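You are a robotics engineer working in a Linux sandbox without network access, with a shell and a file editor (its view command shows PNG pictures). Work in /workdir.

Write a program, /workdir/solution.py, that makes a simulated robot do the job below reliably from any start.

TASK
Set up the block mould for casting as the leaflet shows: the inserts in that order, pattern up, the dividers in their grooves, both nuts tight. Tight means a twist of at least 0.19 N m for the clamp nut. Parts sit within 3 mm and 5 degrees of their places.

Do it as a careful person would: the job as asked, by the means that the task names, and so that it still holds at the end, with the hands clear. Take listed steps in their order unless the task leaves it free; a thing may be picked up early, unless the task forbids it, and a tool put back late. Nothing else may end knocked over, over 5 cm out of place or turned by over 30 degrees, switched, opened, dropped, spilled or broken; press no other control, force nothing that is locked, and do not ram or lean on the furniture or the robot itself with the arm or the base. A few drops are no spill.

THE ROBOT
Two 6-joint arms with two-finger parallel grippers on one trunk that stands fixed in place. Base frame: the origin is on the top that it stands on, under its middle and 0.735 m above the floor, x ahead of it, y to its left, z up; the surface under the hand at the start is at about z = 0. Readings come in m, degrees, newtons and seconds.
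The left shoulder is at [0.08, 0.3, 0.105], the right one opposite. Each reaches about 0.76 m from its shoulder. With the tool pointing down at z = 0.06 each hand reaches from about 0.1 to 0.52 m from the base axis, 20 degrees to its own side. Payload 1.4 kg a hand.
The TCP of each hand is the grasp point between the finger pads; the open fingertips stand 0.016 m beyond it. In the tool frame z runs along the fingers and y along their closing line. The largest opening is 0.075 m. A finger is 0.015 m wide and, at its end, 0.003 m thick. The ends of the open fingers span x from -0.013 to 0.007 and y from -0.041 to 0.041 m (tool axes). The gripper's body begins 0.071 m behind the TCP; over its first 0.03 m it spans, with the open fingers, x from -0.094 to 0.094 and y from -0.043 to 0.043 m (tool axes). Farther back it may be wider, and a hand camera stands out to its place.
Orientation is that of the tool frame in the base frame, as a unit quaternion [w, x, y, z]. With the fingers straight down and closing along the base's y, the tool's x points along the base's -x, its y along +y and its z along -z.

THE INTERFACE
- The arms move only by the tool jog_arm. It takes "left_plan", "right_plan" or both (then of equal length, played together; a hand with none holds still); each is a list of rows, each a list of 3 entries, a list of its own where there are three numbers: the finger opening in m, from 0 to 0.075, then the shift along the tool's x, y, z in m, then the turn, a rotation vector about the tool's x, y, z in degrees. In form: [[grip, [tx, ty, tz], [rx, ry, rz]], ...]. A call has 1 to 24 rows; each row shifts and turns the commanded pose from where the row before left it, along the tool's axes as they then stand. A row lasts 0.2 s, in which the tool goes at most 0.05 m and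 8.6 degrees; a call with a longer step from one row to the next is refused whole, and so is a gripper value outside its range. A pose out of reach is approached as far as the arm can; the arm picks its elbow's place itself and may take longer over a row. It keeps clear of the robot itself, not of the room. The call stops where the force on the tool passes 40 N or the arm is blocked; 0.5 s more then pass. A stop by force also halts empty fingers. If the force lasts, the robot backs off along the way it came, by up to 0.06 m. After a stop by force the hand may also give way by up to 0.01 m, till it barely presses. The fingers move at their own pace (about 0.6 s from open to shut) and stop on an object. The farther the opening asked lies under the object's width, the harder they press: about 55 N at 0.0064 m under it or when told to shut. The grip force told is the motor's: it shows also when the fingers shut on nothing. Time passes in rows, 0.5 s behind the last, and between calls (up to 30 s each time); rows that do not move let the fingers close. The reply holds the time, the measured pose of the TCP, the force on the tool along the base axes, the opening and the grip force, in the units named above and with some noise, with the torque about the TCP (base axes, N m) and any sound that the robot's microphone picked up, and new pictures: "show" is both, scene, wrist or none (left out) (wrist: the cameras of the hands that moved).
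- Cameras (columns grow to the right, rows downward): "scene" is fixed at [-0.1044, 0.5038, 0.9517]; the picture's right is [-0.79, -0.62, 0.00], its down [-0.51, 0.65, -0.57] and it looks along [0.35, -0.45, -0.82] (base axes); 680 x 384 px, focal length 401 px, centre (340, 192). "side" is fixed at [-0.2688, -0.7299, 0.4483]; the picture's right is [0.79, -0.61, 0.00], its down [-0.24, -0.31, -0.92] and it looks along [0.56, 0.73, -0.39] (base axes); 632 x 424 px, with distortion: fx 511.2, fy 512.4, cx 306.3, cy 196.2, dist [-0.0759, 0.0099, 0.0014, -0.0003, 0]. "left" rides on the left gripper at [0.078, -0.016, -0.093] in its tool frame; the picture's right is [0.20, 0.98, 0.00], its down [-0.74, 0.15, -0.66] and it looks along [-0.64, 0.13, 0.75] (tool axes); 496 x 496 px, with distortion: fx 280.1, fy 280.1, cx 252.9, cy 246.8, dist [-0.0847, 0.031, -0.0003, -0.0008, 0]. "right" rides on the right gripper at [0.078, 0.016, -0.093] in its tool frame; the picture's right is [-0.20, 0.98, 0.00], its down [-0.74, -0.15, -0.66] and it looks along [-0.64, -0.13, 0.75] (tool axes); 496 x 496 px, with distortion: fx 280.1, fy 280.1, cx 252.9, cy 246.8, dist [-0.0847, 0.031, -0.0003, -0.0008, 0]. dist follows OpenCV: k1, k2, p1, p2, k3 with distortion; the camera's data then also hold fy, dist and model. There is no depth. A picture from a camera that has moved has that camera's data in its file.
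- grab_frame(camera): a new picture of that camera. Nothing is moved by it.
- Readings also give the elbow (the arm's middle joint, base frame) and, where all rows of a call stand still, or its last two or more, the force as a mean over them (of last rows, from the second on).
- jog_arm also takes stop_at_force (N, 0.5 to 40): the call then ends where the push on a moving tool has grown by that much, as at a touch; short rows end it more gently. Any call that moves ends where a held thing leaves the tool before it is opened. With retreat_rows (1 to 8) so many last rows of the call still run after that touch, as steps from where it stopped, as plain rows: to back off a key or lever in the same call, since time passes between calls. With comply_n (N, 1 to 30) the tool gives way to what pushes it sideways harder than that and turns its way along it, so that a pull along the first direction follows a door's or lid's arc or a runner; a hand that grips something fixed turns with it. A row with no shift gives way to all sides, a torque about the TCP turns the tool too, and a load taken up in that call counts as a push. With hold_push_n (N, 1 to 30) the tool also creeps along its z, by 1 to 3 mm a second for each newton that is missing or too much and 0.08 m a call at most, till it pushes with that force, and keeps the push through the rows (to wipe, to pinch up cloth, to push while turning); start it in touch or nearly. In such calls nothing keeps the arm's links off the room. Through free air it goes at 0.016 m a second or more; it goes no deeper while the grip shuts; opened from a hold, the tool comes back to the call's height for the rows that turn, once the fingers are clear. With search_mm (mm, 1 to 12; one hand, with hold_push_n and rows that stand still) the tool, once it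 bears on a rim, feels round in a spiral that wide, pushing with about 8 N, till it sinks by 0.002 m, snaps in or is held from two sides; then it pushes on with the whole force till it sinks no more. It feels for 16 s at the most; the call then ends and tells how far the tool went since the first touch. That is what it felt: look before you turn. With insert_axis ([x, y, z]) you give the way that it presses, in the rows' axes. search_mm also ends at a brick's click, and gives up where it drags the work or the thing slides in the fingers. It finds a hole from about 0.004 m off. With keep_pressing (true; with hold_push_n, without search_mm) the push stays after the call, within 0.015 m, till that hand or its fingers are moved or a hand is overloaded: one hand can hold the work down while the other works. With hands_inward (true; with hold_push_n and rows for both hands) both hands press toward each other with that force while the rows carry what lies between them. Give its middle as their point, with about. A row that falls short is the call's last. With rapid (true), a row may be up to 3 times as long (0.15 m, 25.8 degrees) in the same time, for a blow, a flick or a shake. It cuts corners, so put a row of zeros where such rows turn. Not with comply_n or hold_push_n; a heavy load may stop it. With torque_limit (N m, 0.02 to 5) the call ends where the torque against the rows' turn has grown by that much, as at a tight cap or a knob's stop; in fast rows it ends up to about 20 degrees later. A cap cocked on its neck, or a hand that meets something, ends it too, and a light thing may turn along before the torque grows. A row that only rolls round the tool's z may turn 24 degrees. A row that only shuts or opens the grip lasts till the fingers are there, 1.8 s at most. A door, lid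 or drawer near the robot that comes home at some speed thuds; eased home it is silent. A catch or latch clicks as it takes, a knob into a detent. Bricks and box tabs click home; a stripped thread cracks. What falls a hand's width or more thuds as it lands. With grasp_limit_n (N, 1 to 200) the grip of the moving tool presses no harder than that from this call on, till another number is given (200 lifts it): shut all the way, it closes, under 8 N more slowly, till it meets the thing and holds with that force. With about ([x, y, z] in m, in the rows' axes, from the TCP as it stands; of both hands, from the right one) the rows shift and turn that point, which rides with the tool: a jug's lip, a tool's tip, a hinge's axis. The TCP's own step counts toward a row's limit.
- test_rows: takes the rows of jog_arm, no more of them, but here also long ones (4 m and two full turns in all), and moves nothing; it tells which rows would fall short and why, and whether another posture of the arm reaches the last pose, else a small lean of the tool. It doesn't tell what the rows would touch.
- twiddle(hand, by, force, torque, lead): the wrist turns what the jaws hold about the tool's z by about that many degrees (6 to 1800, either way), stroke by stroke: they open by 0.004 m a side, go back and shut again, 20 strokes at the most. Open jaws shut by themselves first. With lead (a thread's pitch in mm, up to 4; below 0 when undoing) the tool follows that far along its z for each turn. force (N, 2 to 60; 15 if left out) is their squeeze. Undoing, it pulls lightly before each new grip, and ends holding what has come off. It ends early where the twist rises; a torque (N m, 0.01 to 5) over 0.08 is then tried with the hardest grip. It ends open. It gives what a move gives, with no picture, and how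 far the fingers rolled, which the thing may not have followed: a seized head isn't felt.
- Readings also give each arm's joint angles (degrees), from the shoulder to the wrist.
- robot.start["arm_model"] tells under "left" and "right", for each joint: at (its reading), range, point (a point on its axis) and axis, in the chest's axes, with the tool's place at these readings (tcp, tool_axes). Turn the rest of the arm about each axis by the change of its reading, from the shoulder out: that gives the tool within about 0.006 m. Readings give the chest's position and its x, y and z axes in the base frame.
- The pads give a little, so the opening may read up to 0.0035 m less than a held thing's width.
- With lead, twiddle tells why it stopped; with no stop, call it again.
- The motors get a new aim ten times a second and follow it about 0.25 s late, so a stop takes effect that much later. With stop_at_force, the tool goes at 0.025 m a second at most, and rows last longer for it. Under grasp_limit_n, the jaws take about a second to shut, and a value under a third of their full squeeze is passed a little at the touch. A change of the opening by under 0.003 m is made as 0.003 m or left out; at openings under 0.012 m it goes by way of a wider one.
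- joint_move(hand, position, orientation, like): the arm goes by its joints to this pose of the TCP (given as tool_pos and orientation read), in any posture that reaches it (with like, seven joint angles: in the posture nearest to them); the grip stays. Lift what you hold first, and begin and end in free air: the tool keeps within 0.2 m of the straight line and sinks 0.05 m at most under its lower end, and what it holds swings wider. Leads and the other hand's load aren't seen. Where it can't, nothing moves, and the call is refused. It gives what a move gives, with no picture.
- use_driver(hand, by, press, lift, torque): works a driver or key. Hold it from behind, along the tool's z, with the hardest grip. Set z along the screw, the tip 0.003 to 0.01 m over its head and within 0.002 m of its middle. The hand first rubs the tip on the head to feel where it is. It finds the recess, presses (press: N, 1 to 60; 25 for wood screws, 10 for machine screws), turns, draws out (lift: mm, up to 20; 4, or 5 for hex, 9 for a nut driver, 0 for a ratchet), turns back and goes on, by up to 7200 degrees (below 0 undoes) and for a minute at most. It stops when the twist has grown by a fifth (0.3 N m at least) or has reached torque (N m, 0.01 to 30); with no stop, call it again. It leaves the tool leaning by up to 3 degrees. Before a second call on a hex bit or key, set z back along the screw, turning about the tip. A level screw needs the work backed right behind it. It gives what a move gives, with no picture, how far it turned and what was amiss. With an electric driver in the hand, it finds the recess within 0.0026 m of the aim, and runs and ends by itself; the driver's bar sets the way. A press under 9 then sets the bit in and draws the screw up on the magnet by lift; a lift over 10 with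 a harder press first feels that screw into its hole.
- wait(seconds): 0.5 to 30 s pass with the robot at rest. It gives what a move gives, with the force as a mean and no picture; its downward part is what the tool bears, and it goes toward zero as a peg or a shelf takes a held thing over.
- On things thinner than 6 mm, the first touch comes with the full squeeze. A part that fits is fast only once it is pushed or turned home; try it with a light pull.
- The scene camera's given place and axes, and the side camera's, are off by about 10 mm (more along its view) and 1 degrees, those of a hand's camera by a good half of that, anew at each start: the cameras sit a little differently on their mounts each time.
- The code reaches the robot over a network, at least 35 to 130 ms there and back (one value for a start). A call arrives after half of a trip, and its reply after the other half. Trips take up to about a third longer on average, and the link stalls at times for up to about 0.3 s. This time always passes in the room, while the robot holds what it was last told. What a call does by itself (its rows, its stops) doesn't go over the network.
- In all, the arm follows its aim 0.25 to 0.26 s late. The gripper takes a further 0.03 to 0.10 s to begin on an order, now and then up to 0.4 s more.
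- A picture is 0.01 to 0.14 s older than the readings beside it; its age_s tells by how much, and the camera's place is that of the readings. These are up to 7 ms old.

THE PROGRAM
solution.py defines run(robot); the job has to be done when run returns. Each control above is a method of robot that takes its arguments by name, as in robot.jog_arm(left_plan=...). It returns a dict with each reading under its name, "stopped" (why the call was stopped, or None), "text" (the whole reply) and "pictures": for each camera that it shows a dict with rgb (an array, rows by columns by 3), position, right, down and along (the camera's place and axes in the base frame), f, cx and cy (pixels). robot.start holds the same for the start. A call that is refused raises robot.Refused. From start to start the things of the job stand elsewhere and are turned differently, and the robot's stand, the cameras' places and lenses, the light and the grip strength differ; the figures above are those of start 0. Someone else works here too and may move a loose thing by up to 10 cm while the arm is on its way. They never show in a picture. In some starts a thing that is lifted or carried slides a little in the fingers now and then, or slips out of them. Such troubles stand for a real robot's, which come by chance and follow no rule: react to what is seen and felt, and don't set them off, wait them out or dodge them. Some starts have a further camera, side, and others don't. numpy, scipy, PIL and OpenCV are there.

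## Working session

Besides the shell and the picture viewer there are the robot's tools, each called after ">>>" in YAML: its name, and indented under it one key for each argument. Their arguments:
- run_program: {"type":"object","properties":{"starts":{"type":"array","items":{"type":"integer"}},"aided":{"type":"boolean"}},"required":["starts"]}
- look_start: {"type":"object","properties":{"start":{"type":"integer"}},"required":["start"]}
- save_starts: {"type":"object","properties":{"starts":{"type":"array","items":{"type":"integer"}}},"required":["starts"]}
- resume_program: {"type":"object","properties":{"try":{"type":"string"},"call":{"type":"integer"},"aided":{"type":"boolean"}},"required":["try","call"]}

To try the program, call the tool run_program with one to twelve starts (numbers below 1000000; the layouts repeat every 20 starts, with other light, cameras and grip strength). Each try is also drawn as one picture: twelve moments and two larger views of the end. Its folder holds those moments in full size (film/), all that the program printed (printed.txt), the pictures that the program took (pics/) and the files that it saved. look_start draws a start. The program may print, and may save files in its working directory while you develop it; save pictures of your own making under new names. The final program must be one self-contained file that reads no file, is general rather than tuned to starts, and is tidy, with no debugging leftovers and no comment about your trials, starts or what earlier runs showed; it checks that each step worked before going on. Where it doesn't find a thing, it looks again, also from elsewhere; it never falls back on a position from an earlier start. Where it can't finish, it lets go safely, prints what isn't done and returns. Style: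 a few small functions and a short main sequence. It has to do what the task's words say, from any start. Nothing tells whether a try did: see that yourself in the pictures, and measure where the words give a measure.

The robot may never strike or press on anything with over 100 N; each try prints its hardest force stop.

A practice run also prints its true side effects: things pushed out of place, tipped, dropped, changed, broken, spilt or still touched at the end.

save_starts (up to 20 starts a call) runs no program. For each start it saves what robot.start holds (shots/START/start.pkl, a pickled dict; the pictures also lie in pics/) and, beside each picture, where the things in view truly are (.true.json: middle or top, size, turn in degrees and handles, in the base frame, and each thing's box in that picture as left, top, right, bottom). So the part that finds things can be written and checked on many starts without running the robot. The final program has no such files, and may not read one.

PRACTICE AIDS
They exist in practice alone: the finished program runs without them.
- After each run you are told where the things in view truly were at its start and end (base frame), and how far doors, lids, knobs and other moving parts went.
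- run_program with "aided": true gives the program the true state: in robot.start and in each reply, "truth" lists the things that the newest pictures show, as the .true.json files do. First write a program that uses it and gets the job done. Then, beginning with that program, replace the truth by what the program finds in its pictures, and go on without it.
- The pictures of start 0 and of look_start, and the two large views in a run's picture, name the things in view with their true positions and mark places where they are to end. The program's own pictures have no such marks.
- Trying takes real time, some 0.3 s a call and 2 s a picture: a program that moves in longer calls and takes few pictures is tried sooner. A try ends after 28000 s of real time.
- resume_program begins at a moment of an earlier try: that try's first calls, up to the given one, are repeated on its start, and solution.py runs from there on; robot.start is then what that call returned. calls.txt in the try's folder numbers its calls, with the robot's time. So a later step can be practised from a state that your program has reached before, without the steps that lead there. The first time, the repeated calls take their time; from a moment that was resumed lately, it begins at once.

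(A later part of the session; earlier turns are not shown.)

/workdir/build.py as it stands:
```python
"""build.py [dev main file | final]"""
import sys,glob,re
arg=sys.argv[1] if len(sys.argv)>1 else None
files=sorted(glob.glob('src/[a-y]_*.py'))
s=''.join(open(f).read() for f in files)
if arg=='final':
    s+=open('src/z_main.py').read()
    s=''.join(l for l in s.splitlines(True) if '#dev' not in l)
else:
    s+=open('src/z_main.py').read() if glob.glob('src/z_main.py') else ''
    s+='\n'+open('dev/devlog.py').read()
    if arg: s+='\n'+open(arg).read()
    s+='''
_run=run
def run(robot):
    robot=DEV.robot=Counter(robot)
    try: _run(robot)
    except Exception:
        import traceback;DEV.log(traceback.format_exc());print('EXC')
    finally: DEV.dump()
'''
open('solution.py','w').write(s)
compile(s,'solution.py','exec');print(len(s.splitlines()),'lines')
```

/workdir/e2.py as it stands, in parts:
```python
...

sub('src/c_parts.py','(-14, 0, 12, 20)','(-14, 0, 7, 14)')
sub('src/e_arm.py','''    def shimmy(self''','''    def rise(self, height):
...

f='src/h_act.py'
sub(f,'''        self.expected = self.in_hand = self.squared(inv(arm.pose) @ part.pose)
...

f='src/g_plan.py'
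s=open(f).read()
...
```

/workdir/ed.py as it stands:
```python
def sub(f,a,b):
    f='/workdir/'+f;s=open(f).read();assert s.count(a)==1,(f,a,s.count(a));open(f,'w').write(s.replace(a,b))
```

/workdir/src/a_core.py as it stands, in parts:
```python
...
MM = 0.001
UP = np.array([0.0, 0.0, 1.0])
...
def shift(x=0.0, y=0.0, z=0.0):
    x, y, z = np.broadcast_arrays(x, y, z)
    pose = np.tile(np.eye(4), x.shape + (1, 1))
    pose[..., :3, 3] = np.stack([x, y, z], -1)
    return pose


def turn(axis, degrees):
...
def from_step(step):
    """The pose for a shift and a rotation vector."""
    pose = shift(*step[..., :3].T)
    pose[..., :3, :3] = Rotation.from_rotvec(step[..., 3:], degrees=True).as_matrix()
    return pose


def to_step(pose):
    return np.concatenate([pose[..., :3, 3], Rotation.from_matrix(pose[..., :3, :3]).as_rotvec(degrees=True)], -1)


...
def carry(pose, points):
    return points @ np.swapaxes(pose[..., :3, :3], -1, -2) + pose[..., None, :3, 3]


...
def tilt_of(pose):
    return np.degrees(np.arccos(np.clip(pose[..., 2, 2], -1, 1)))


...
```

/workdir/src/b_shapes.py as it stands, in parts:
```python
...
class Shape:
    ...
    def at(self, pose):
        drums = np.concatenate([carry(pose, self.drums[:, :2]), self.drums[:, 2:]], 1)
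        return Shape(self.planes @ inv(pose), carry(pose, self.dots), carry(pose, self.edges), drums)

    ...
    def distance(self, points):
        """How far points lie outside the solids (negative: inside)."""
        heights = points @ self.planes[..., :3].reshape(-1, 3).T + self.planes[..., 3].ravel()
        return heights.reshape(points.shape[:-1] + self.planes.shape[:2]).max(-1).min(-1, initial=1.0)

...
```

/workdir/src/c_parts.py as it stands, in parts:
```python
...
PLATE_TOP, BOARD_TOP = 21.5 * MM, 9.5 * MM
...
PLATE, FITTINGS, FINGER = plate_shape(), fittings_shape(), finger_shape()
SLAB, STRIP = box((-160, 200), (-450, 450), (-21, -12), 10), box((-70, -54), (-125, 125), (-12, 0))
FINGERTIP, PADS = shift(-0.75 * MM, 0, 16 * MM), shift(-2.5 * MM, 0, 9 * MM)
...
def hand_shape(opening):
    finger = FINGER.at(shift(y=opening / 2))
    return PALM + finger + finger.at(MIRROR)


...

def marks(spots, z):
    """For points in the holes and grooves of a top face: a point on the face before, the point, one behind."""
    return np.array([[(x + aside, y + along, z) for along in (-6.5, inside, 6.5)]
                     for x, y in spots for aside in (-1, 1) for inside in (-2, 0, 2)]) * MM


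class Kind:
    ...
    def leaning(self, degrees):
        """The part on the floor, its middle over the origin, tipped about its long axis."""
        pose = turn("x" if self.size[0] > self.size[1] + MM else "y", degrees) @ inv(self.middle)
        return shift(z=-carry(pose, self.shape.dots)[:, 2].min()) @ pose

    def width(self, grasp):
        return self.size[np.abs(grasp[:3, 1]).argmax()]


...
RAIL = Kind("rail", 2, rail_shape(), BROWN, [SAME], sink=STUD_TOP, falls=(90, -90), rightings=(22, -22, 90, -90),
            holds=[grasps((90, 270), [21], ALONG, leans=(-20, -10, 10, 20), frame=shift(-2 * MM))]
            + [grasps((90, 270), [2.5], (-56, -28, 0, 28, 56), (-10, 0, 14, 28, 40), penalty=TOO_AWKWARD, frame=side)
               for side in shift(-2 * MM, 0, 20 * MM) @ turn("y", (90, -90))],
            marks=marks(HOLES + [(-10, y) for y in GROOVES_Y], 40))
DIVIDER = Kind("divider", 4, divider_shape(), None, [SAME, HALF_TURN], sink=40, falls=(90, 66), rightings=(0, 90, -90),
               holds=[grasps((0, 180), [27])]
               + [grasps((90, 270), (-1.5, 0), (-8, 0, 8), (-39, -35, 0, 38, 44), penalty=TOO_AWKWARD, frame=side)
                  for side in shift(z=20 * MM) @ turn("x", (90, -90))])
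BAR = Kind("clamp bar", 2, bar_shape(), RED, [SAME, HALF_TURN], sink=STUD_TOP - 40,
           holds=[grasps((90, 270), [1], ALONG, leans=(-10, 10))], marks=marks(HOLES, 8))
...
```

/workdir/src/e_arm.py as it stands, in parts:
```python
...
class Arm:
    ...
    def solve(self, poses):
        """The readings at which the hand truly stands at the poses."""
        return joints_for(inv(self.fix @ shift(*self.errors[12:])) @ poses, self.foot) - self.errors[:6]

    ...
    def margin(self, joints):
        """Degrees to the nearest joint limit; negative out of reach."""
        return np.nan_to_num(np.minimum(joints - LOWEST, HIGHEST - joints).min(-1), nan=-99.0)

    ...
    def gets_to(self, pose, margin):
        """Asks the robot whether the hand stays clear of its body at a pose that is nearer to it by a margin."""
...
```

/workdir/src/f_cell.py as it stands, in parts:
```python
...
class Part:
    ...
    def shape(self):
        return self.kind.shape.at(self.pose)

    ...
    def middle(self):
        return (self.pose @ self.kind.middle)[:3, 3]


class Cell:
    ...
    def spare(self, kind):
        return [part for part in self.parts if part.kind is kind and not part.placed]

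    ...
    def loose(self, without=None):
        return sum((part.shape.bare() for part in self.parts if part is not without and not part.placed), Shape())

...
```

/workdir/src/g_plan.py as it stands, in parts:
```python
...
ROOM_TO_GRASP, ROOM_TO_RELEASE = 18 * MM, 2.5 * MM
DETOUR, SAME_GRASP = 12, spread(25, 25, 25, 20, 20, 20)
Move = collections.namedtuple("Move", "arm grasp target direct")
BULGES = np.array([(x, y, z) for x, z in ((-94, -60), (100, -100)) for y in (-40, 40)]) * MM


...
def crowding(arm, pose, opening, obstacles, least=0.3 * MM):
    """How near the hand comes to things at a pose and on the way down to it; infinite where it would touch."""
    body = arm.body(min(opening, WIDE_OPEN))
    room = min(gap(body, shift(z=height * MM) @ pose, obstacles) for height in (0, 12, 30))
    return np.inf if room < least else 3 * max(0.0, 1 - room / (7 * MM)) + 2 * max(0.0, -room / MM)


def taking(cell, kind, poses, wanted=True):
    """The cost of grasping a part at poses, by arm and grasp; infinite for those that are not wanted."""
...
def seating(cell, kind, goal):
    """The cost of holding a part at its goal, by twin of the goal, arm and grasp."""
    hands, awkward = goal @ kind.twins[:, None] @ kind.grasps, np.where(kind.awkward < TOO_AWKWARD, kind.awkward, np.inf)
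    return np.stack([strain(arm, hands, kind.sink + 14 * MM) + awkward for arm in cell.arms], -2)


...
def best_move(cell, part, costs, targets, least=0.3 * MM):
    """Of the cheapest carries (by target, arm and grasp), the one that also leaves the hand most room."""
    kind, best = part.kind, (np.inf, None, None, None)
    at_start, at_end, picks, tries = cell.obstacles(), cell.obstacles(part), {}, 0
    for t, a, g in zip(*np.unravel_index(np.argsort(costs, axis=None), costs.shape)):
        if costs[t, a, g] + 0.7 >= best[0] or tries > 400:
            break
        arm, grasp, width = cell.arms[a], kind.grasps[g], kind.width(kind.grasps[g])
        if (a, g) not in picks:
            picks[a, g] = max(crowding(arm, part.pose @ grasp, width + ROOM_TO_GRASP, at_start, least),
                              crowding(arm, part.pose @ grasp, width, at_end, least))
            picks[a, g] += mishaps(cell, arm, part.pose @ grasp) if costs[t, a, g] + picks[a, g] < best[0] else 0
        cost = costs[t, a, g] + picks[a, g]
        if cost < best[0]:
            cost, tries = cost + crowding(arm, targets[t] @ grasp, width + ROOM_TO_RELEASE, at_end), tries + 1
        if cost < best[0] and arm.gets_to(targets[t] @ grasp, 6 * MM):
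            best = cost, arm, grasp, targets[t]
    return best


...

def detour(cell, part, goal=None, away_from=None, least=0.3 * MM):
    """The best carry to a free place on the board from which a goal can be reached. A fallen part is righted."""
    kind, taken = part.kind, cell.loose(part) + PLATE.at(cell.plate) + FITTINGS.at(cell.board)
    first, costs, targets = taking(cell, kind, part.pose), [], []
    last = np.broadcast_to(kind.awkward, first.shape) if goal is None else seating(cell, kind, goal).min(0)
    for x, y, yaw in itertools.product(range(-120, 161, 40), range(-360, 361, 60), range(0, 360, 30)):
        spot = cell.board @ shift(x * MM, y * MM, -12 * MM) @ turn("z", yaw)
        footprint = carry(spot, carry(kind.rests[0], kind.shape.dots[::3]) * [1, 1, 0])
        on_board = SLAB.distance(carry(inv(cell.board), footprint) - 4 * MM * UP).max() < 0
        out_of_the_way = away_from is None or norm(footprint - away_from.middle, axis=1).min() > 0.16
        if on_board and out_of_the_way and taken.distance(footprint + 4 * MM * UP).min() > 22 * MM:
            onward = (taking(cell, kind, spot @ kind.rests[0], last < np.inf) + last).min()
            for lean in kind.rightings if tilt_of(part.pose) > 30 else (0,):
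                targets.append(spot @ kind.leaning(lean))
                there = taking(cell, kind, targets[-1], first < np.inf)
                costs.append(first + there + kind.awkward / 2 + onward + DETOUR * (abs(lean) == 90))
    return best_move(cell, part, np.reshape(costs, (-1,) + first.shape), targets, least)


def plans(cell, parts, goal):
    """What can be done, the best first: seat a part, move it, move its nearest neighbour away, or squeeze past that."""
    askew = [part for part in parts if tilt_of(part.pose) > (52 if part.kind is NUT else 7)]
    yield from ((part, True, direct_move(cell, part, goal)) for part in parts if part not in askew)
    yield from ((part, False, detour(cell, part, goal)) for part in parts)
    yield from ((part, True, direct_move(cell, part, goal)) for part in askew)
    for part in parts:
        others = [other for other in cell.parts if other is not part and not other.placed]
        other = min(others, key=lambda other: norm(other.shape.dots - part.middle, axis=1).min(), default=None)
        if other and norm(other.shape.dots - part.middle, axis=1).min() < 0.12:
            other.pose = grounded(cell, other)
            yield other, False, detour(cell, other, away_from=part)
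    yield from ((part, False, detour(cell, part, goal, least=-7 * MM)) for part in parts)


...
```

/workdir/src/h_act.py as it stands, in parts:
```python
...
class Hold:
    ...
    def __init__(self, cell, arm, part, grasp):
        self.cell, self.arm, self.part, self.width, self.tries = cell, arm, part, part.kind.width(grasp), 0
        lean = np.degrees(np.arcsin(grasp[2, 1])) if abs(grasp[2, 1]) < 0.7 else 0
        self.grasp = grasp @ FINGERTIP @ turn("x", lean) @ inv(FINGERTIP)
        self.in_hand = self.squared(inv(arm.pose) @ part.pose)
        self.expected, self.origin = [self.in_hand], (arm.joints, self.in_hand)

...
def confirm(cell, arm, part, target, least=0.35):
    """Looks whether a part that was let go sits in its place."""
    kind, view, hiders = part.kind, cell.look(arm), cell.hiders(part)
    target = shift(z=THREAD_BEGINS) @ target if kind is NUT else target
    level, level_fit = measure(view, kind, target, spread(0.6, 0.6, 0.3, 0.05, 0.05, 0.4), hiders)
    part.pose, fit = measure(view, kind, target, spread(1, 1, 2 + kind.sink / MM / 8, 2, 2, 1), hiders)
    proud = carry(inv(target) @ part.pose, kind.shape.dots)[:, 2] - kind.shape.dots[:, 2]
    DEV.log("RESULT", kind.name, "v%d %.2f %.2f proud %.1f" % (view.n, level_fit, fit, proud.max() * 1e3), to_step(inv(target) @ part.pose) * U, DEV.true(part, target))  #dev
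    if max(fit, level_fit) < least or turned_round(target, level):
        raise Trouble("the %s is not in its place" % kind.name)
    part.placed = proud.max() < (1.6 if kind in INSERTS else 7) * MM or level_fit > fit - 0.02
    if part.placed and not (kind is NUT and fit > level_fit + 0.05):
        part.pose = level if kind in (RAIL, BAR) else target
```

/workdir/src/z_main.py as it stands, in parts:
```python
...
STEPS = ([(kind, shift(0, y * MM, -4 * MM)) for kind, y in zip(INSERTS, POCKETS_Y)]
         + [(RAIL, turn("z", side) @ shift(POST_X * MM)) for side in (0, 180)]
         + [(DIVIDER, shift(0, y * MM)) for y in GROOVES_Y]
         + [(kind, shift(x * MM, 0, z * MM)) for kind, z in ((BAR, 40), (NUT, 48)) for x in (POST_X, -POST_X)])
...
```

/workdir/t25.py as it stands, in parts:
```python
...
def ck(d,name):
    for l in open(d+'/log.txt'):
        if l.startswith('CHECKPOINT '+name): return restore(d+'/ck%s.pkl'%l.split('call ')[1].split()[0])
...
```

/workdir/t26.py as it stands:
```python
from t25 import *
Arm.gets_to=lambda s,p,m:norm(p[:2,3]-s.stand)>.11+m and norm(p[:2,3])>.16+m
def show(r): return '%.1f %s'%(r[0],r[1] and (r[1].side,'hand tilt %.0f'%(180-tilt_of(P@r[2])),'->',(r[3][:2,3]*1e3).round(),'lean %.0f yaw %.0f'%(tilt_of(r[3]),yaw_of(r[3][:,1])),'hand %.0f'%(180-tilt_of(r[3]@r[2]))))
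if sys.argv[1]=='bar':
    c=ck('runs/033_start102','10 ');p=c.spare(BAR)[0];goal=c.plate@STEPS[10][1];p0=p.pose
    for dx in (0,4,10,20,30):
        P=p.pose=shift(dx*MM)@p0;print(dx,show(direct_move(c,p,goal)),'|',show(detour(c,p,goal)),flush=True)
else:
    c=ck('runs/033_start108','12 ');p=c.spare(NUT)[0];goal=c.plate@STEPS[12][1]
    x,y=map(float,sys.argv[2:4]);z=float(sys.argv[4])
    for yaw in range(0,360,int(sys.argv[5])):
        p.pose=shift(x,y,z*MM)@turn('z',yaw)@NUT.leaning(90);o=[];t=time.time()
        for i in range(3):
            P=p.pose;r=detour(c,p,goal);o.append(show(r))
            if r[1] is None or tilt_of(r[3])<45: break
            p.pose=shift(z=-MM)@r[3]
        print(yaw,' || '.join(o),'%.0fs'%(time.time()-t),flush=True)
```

```bash
cd /workdir && cat > e13.py <<'EOF'
from ed import sub
f='src/c_parts.py'
sub(f,'''def marks(spots, z):''','''def shut(grasp):
    """A leaning grasp once the pads have squared the part up between them."""
    lean = np.degrees(np.arcsin(grasp[2, 1])) if abs(grasp[2, 1]) < 0.7 else 0
    return grasp @ FINGERTIP @ turn("x", lean) @ inv(FINGERTIP)


def marks(spots, z):''')
f='src/h_act.py'
sub(f,'''        lean = np.degrees(np.arcsin(grasp[2, 1])) if abs(grasp[2, 1]) < 0.7 else 0
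        self.grasp = grasp @ FINGERTIP @ turn("x", lean) @ inv(FINGERTIP)
''','''        self.grasp = shut(grasp)
''')
sub(f,'''        part.pose = level if kind in (RAIL, BAR) else target
''','''        part.pose = target @ from_step(to_step(inv(target) @ level) * [1, 1, 0, 0, 0, 1]) if kind in (RAIL, BAR) else target
''')
f='src/g_plan.py'
sub(f,'''        cost = costs[t, a, g] + picks[a, g]
        if cost < best[0]:
            cost, tries = cost + crowding(arm, targets[t] @ grasp, width + ROOM_TO_RELEASE, at_end), tries + 1
        if cost < best[0] and arm.gets_to(targets[t] @ grasp, 6 * MM):
            best = cost, arm, grasp, targets[t]
''','''        cost = costs[t, a, g] + picks[a, g]
        if cost < best[0]:
            hand, tries = targets[t] @ shut(grasp), tries + 1
            cost += crowding(arm, hand, width + ROOM_TO_RELEASE, at_end)
            if cost < best[0] and arm.margin(arm.solve(hand)) > 0 and arm.gets_to(hand, 6 * MM):
                best = cost, arm, grasp, targets[t]
''')
s=open(f).read()
a=s.index('def detour(');b=s.index('def plans(')
s=s[:a]+'''def free_spots(cell, part, away_from):
    """The places on the board, in all turns, where a part has room."""
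    kind, taken = part.kind, cell.loose(part) + PLATE.at(cell.plate) + FITTINGS.at(cell.board)
    for x, y, yaw in itertools.product(range(-120, 161, 40), range(-360, 361, 60), range(0, 360, 30)):
        spot = cell.board @ shift(x * MM, y * MM, -12 * MM) @ turn("z", yaw)
        footprint = carry(spot, carry(kind.rests[0], kind.shape.dots[::3]) * [1, 1, 0])
        on_board = SLAB.distance(carry(inv(cell.board), footprint) - 4 * MM * UP).max() < 0
        out_of_the_way = away_from is None or norm(footprint - away_from.middle, axis=1).min() > 0.16
        if on_board and out_of_the_way and taken.distance(footprint + 4 * MM * UP).min() > 22 * MM:
            yield spot


def above_floor(kind, lean):
    """Which grasps keep the hand above the floor on which a part lies at a lean."""
    hands, widths = kind.leaning(lean) @ kind.grasps, np.array([kind.width(grasp) for grasp in kind.grasps])
    lowest = carry(hands, hand_shape(0.0).dots)[..., 2].min(-1)
    return lowest - np.abs(hands[:, 2, 1]) * (widths + ROOM_TO_RELEASE) / 2 > 1.3 * MM


def righting(cell, kind, spots, lean):
    """What it costs to set a part upright after it has been laid on its side at each of the spots."""
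    usable = above_floor(kind, lean)
    ends = [taking(cell, kind, spots[::7] @ kind.leaning(end), usable & above_floor(kind, end))
            for end in kind.rightings if abs(end) < 90]
    rest = np.concatenate(ends).min(0) + kind.awkward / 2
    costs = taking(cell, kind, spots @ kind.leaning(lean), rest < np.inf) + rest
    return DETOUR + np.minimum(costs.min((1, 2)), 2 * DETOUR)


def detour(cell, part, goal=None, away_from=None, least=0.3 * MM):
    """The best carry to a free place on the board from which a goal can be reached. A fallen part is righted."""
    kind, spots = part.kind, np.array(list(free_spots(cell, part, away_from)))
    if not len(spots):
        return NO_MOVE
    first, costs, targets = taking(cell, kind, part.pose), [], []
    last = np.broadcast_to(kind.awkward, first.shape) if goal is None else seating(cell, kind, goal).min(0)
    seatings = [(taking(cell, kind, spot @ kind.rests[0], last < np.inf) + last).min() for spot in spots]
    for lean in kind.rightings if tilt_of(part.pose) > 30 else (0,):
        for spot, onward in zip(spots, righting(cell, kind, spots, lean) if abs(lean) == 90 else seatings):
            targets.append(spot @ kind.leaning(lean))
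            costs.append(first + taking(cell, kind, targets[-1], first < np.inf) + kind.awkward / 2 + onward)
    return best_move(cell, part, np.array(costs), targets, least)


'''+s[b:]
open(f,'w').write(s)
sub(f,'kind, best = part.kind, (np.inf, None, None, None)','kind, best = part.kind, NO_MOVE')
sub(f,'''Move = collections.namedtuple("Move", "arm grasp target direct")
''','''Move = collections.namedtuple("Move", "arm grasp target direct")
NO_MOVE = np.inf, None, None, None
''')
EOF
python3 e13.py && python3 - <<'EOF'
s=open('/workdir/t26.py').read()
s=s.replace("else:\n    c=ck(","""elif sys.argv[1] in ('rail','div'):
    kind,n=(RAIL,3) if sys.argv[1]=='rail' else (DIVIDER,5)
    c=ck('runs/033_start108','%d '%n);p=c.spare(kind)[0];goal=c.plate@STEPS[n][1]
    for yaw in (0,90,180,270) if kind is DIVIDER else (10,190):
        xy=p.middle[:2] if kind is RAIL else (.36,.33)
        p.pose=shift(*xy,BOARD_TOP)@turn('z',yaw)@kind.leaning(90);o=[];t=time.time();keep=p.pose
        for i in range(3):
            P=p.pose;r=detour(c,p,goal);o.append(show(r))
            if r[1] is None or tilt_of(r[3])<45: break
            p.pose=shift(z=-MM)@r[3]
        p.pose=keep
        print(kind.name,yaw,' || '.join(o),'%.0fs'%(time.time()-t),flush=True)
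else:
    c=ck(""")
open('/workdir/t26.py','w').write(s)
EOF
export OMP_NUM_THREADS=1 OPENBLAS_NUM_THREADS=1; (timeout 60 python3 t26.py bar; timeout 50 python3 t26.py rail; timeout 40 python3 t26.py div) > o1.txt 2>&1 & timeout 120 python3 t26.py nut .29 .42 8.5 45 > o2.txt 2>&1; wait; cat o1.txt o2.txt
```

```text
0 10.6 ('right', 'hand tilt 28', '->', array([341.,  18.]), 'lean 0 yaw -88', 'hand 28') | 7.9 ('right', 'hand tilt 10', '->', array([261., -45.]), 'lean 0 yaw 92', 'hand 10')
4 inf None | 10.2 ('right', 'hand tilt 11', '->', array([261., -45.]), 'lean 0 yaw -88', 'hand 10')
10 inf None | 10.2 ('right', 'hand tilt 11', '->', array([261., -45.]), 'lean 0 yaw -88', 'hand 10')
20 inf None | 10.2 ('right', 'hand tilt 11', '->', array([261., -45.]), 'lean 0 yaw -88', 'hand 10')
30 inf None | 10.3 ('right', 'hand tilt 11', '->', array([261., -45.]), 'lean 0 yaw -88', 'hand 10')
rail 10 7.8 ('left', 'hand tilt 10', '->', array([203., 186.]), 'lean 22 yaw 92', 'hand 68') 1s
rail 190 7.8 ('left', 'hand tilt 10', '->', array([203., 186.]), 'lean 22 yaw 92', 'hand 68') 1s
divider 0 8.6 ('left', 'hand tilt 39', '->', array([242., 427.]), 'lean 0 yaw 152', 'hand 51') 2s
divider 90 24.0 ('left', 'hand tilt 0', '->', array([219., 144.]), 'lean 90 yaw 62', 'hand 0') || 8.0 ('right', 'hand tilt 38', '->', array([210., 126.]), 'lean 0 yaw -178', 'hand 52') 3s
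divider 180 8.4 ('left', 'hand tilt 35', '->', array([210., 126.]), 'lean 0 yaw -178', 'hand 55') 2s
divider 270 7.7 ('left', 'hand tilt 38', '->', array([325., 310.]), 'lean 0 yaw 122', 'hand 52') 1s
0 21.5 ('left', 'hand tilt 0', '->', array([323., 377.]), 'lean 90 yaw 2', 'hand 0') || 6.3 ('left', 'hand tilt 39', '->', array([361., 372.]), 'lean 22 yaw 62', 'hand 29') 7s
45 21.5 ('left', 'hand tilt 0', '->', array([323., 377.]), 'lean 90 yaw 2', 'hand 0') || 6.3 ('left', 'hand tilt 39', '->', array([361., 372.]), 'lean 22 yaw 62', 'hand 29') 7s
90 8.5 ('left', 'hand tilt 22', '->', array([363., 313.]), 'lean 22 yaw 32', 'hand 46') 4s
135 6.2 ('left', 'hand tilt 39', '->', array([361., 372.]), 'lean 22 yaw 62', 'hand 29') 4s
180 7.4 ('left', 'hand tilt 39', '->', array([282., 425.]), 'lean 22 yaw -178', 'hand 29') 3s
225 7.4 ('left', 'hand tilt 39', '->', array([282., 425.]), 'lean 22 yaw -178', 'hand 29') 3s
270 6.2 ('left', 'hand tilt 39', '->', array([361., 372.]), 'lean 22 yaw 62', 'hand 29') 4s
315 8.1 ('left', 'hand tilt 32', '->', array([362., 368.]), 'lean 22 yaw 152', 'hand 36') 4s
```

```bash
cd /workdir && python3 build.py final && grep -n "DEV\|#dev" solution.py; python3 -c "import solution; print('ok')"; wc solution.py; awk 'length>130' solution.py | wc -l; diff bak/final_034.py solution.py
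```

```text
1813 lines
ok
 1813 11489 89977 solution.py
0
306a307,312
> def shut(grasp):
>     """A leaning grasp once the pads have squared the part up between them."""
>     lean = np.degrees(np.arcsin(grasp[2, 1])) if abs(grasp[2, 1]) < 0.7 else 0
>     return grasp @ FINGERTIP @ turn("x", lean) @ inv(FINGERTIP)
> 
> 
1181a1188
> NO_MOVE = np.inf, None, None, None
1227c1234
<     kind, best = part.kind, (np.inf, None, None, None)
---
>     kind, best = part.kind, NO_MOVE
1239,1241c1246,1249
<             cost, tries = cost + crowding(arm, targets[t] @ grasp, width + ROOM_TO_RELEASE, at_end), tries + 1
<         if cost < best[0] and arm.gets_to(targets[t] @ grasp, 6 * MM):
<             best = cost, arm, grasp, targets[t]
---
>             hand, tries = targets[t] @ shut(grasp), tries + 1
>             cost += crowding(arm, hand, width + ROOM_TO_RELEASE, at_end)
>             if cost < best[0] and arm.margin(arm.solve(hand)) > 0 and arm.gets_to(hand, 6 * MM):
>                 best = cost, arm, grasp, targets[t]
1249,1250c1257,1258
< def detour(cell, part, goal=None, away_from=None, least=0.3 * MM):
<     """The best carry to a free place on the board from which a goal can be reached. A fallen part is righted."""
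---
> def free_spots(cell, part, away_from):
>     """The places on the board, in all turns, where a part has room."""
1252,1253d1259
<     first, costs, targets = taking(cell, kind, part.pose), [], []
<     last = np.broadcast_to(kind.awkward, first.shape) if goal is None else seating(cell, kind, goal).min(0)
1260,1265c1266,1298
<             onward = (taking(cell, kind, spot @ kind.rests[0], last < np.inf) + last).min()
<             for lean in kind.rightings if tilt_of(part.pose) > 30 else (0,):
<                 targets.append(spot @ kind.leaning(lean))
<                 there = taking(cell, kind, targets[-1], first < np.inf)
<                 costs.append(first + there + kind.awkward / 2 + onward + DETOUR * (abs(lean) == 90))
<     return best_move(cell, part, np.reshape(costs, (-1,) + first.shape), targets, least)
---
>             yield spot
> 
> 
> def above_floor(kind, lean):
>     """Which grasps keep the hand above the floor on which a part lies at a lean."""
>     hands, widths = kind.leaning(lean) @ kind.grasps, np.array([kind.width(grasp) for grasp in kind.grasps])
>     lowest = carry(hands, hand_shape(0.0).dots)[..., 2].min(-1)
>     return lowest - np.abs(hands[:, 2, 1]) * (widths + ROOM_TO_RELEASE) / 2 > 1.3 * MM
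> 
> 
> def righting(cell, kind, spots, lean):
>     """What it costs to set a part upright after it has been laid on its side at each of the spots."""
>     usable = above_floor(kind, lean)
>     ends = [taking(cell, kind, spots[::7] @ kind.leaning(end), usable & above_floor(kind, end))
>             for end in kind.rightings if abs(end) < 90]
>     rest = np.concatenate(ends).min(0) + kind.awkward / 2
>     costs = taking(cell, kind, spots @ kind.leaning(lean), rest < np.inf) + rest
>     return DETOUR + np.minimum(costs.min((1, 2)), 2 * DETOUR)
> 
> 
> def detour(cell, part, goal=None, away_from=None, least=0.3 * MM):
>     """The best carry to a free place on the board from which a goal can be reached. A fallen part is righted."""
>     kind, spots = part.kind, np.array(list(free_spots(cell, part, away_from)))
>     if not len(spots):
>         return NO_MOVE
>     first, costs, targets = taking(cell, kind, part.pose), [], []
>     last = np.broadcast_to(kind.awkward, first.shape) if goal is None else seating(cell, kind, goal).min(0)
>     seatings = [(taking(cell, kind, spot @ kind.rests[0], last < np.inf) + last).min() for spot in spots]
>     for lean in kind.rightings if tilt_of(part.pose) > 30 else (0,):
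>         for spot, onward in zip(spots, righting(cell, kind, spots, lean) if abs(lean) == 90 else seatings):
>             targets.append(spot @ kind.leaning(lean))
>             costs.append(first + taking(cell, kind, targets[-1], first < np.inf) + kind.awkward / 2 + onward)
>     return best_move(cell, part, np.array(costs), targets, least)
1310,1311c1343
<         lean = np.degrees(np.arcsin(grasp[2, 1])) if abs(grasp[2, 1]) < 0.7 else 0
<         self.grasp = grasp @ FINGERTIP @ turn("x", lean) @ inv(FINGERTIP)
---
>         self.grasp = shut(grasp)
1582c1614
<         part.pose = level if kind in (RAIL, BAR) else target
---
>         part.pose = target @ from_step(to_step(inv(target) @ level) * [1, 1, 0, 0, 0, 1]) if kind in (RAIL, BAR) else target
```

```bash
cd /workdir && cp -r src bak/src_037; cp solution.py bak/final_037.py; sed -n 1596,1620p solution.py; grep -n "def from_step" -A6 solution.py; grep -n "def to_step" -A6 solution.py; python3 -c "
import solution as s, numpy as np
target=s.turn('z',30); target[:3,3]=[.3,.1,.04]
level=target@s.turn('x',2)@s.turn('z',1); level[:3,3]+=[.001,0,.002]
print(np.round(target @ s.from_step(s.to_step(s.inv(target) @ level) * [1, 1, 0, 0, 0, 1]),4))"
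```

```text
        if method(hold, goal, target):
            return hold.let_go()
        hold.check(hold.arm.glide(hold.hand_for(over), step=5 * MM))
        hold.glance(touched=True)
    raise Trouble("the %s does not go in" % kind.name)


def confirm(cell, arm, part, target, least=0.35):
    """Looks whether a part that was let go sits in its place."""
    kind, view, hiders = part.kind, cell.look(arm), cell.hiders(part)
    target = shift(z=THREAD_BEGINS) @ target if kind is NUT else target
    level, level_fit = measure(view, kind, target, spread(0.6, 0.6, 0.3, 0.05, 0.05, 0.4), hiders)
    part.pose, fit = measure(view, kind, target, spread(1, 1, 2 + kind.sink / MM / 8, 2, 2, 1), hiders)
    proud = carry(inv(target) @ part.pose, kind.shape.dots)[:, 2] - kind.shape.dots[:, 2]
    if max(fit, level_fit) < least or turned_round(target, level):
        raise Trouble("the %s is not in its place" % kind.name)
    part.placed = proud.max() < (1.6 if kind in INSERTS else 7) * MM or level_fit > fit - 0.02
    if part.placed and not (kind is NUT and fit > level_fit + 0.05):
        part.pose = target @ from_step(to_step(inv(target) @ level) * [1, 1, 0, 0, 0, 1]) if kind in (RAIL, BAR) else target


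# ---------------------------------------------------------------- tightening a nut

FIRM_TWIST, AMPLE_TWIST = 0.3, 0.48  # N m as read: the 0.19 that is asked for, the friction of the joints and a margin
NUT_OPENING = 38 * MM
44:def from_step(step):
45-    """The pose for a shift and a rotation vector."""
46-    pose = shift(*step[..., :3].T)
47-    pose[..., :3, :3] = Rotation.from_rotvec(step[..., 3:], degrees=True).as_matrix()
48-    return pose
49-
50-
51:def to_step(pose):
52-    return np.concatenate([pose[..., :3, 3], Rotation.from_matrix(pose[..., :3, :3]).as_rotvec(degrees=True)], -1)
53-
54-
55-def between(start, end, step):
56-    """Poses along the straight way, both ends included; a degree counts as a millimetre."""
57-    way = to_step(inv(start) @ end)
[[ 0.8572 -0.515   0.      0.301 ]
 [ 0.515   0.8572  0.      0.1   ]
 [ 0.      0.      1.      0.04  ]
 [ 0.      0.      0.      1.    ]]
```

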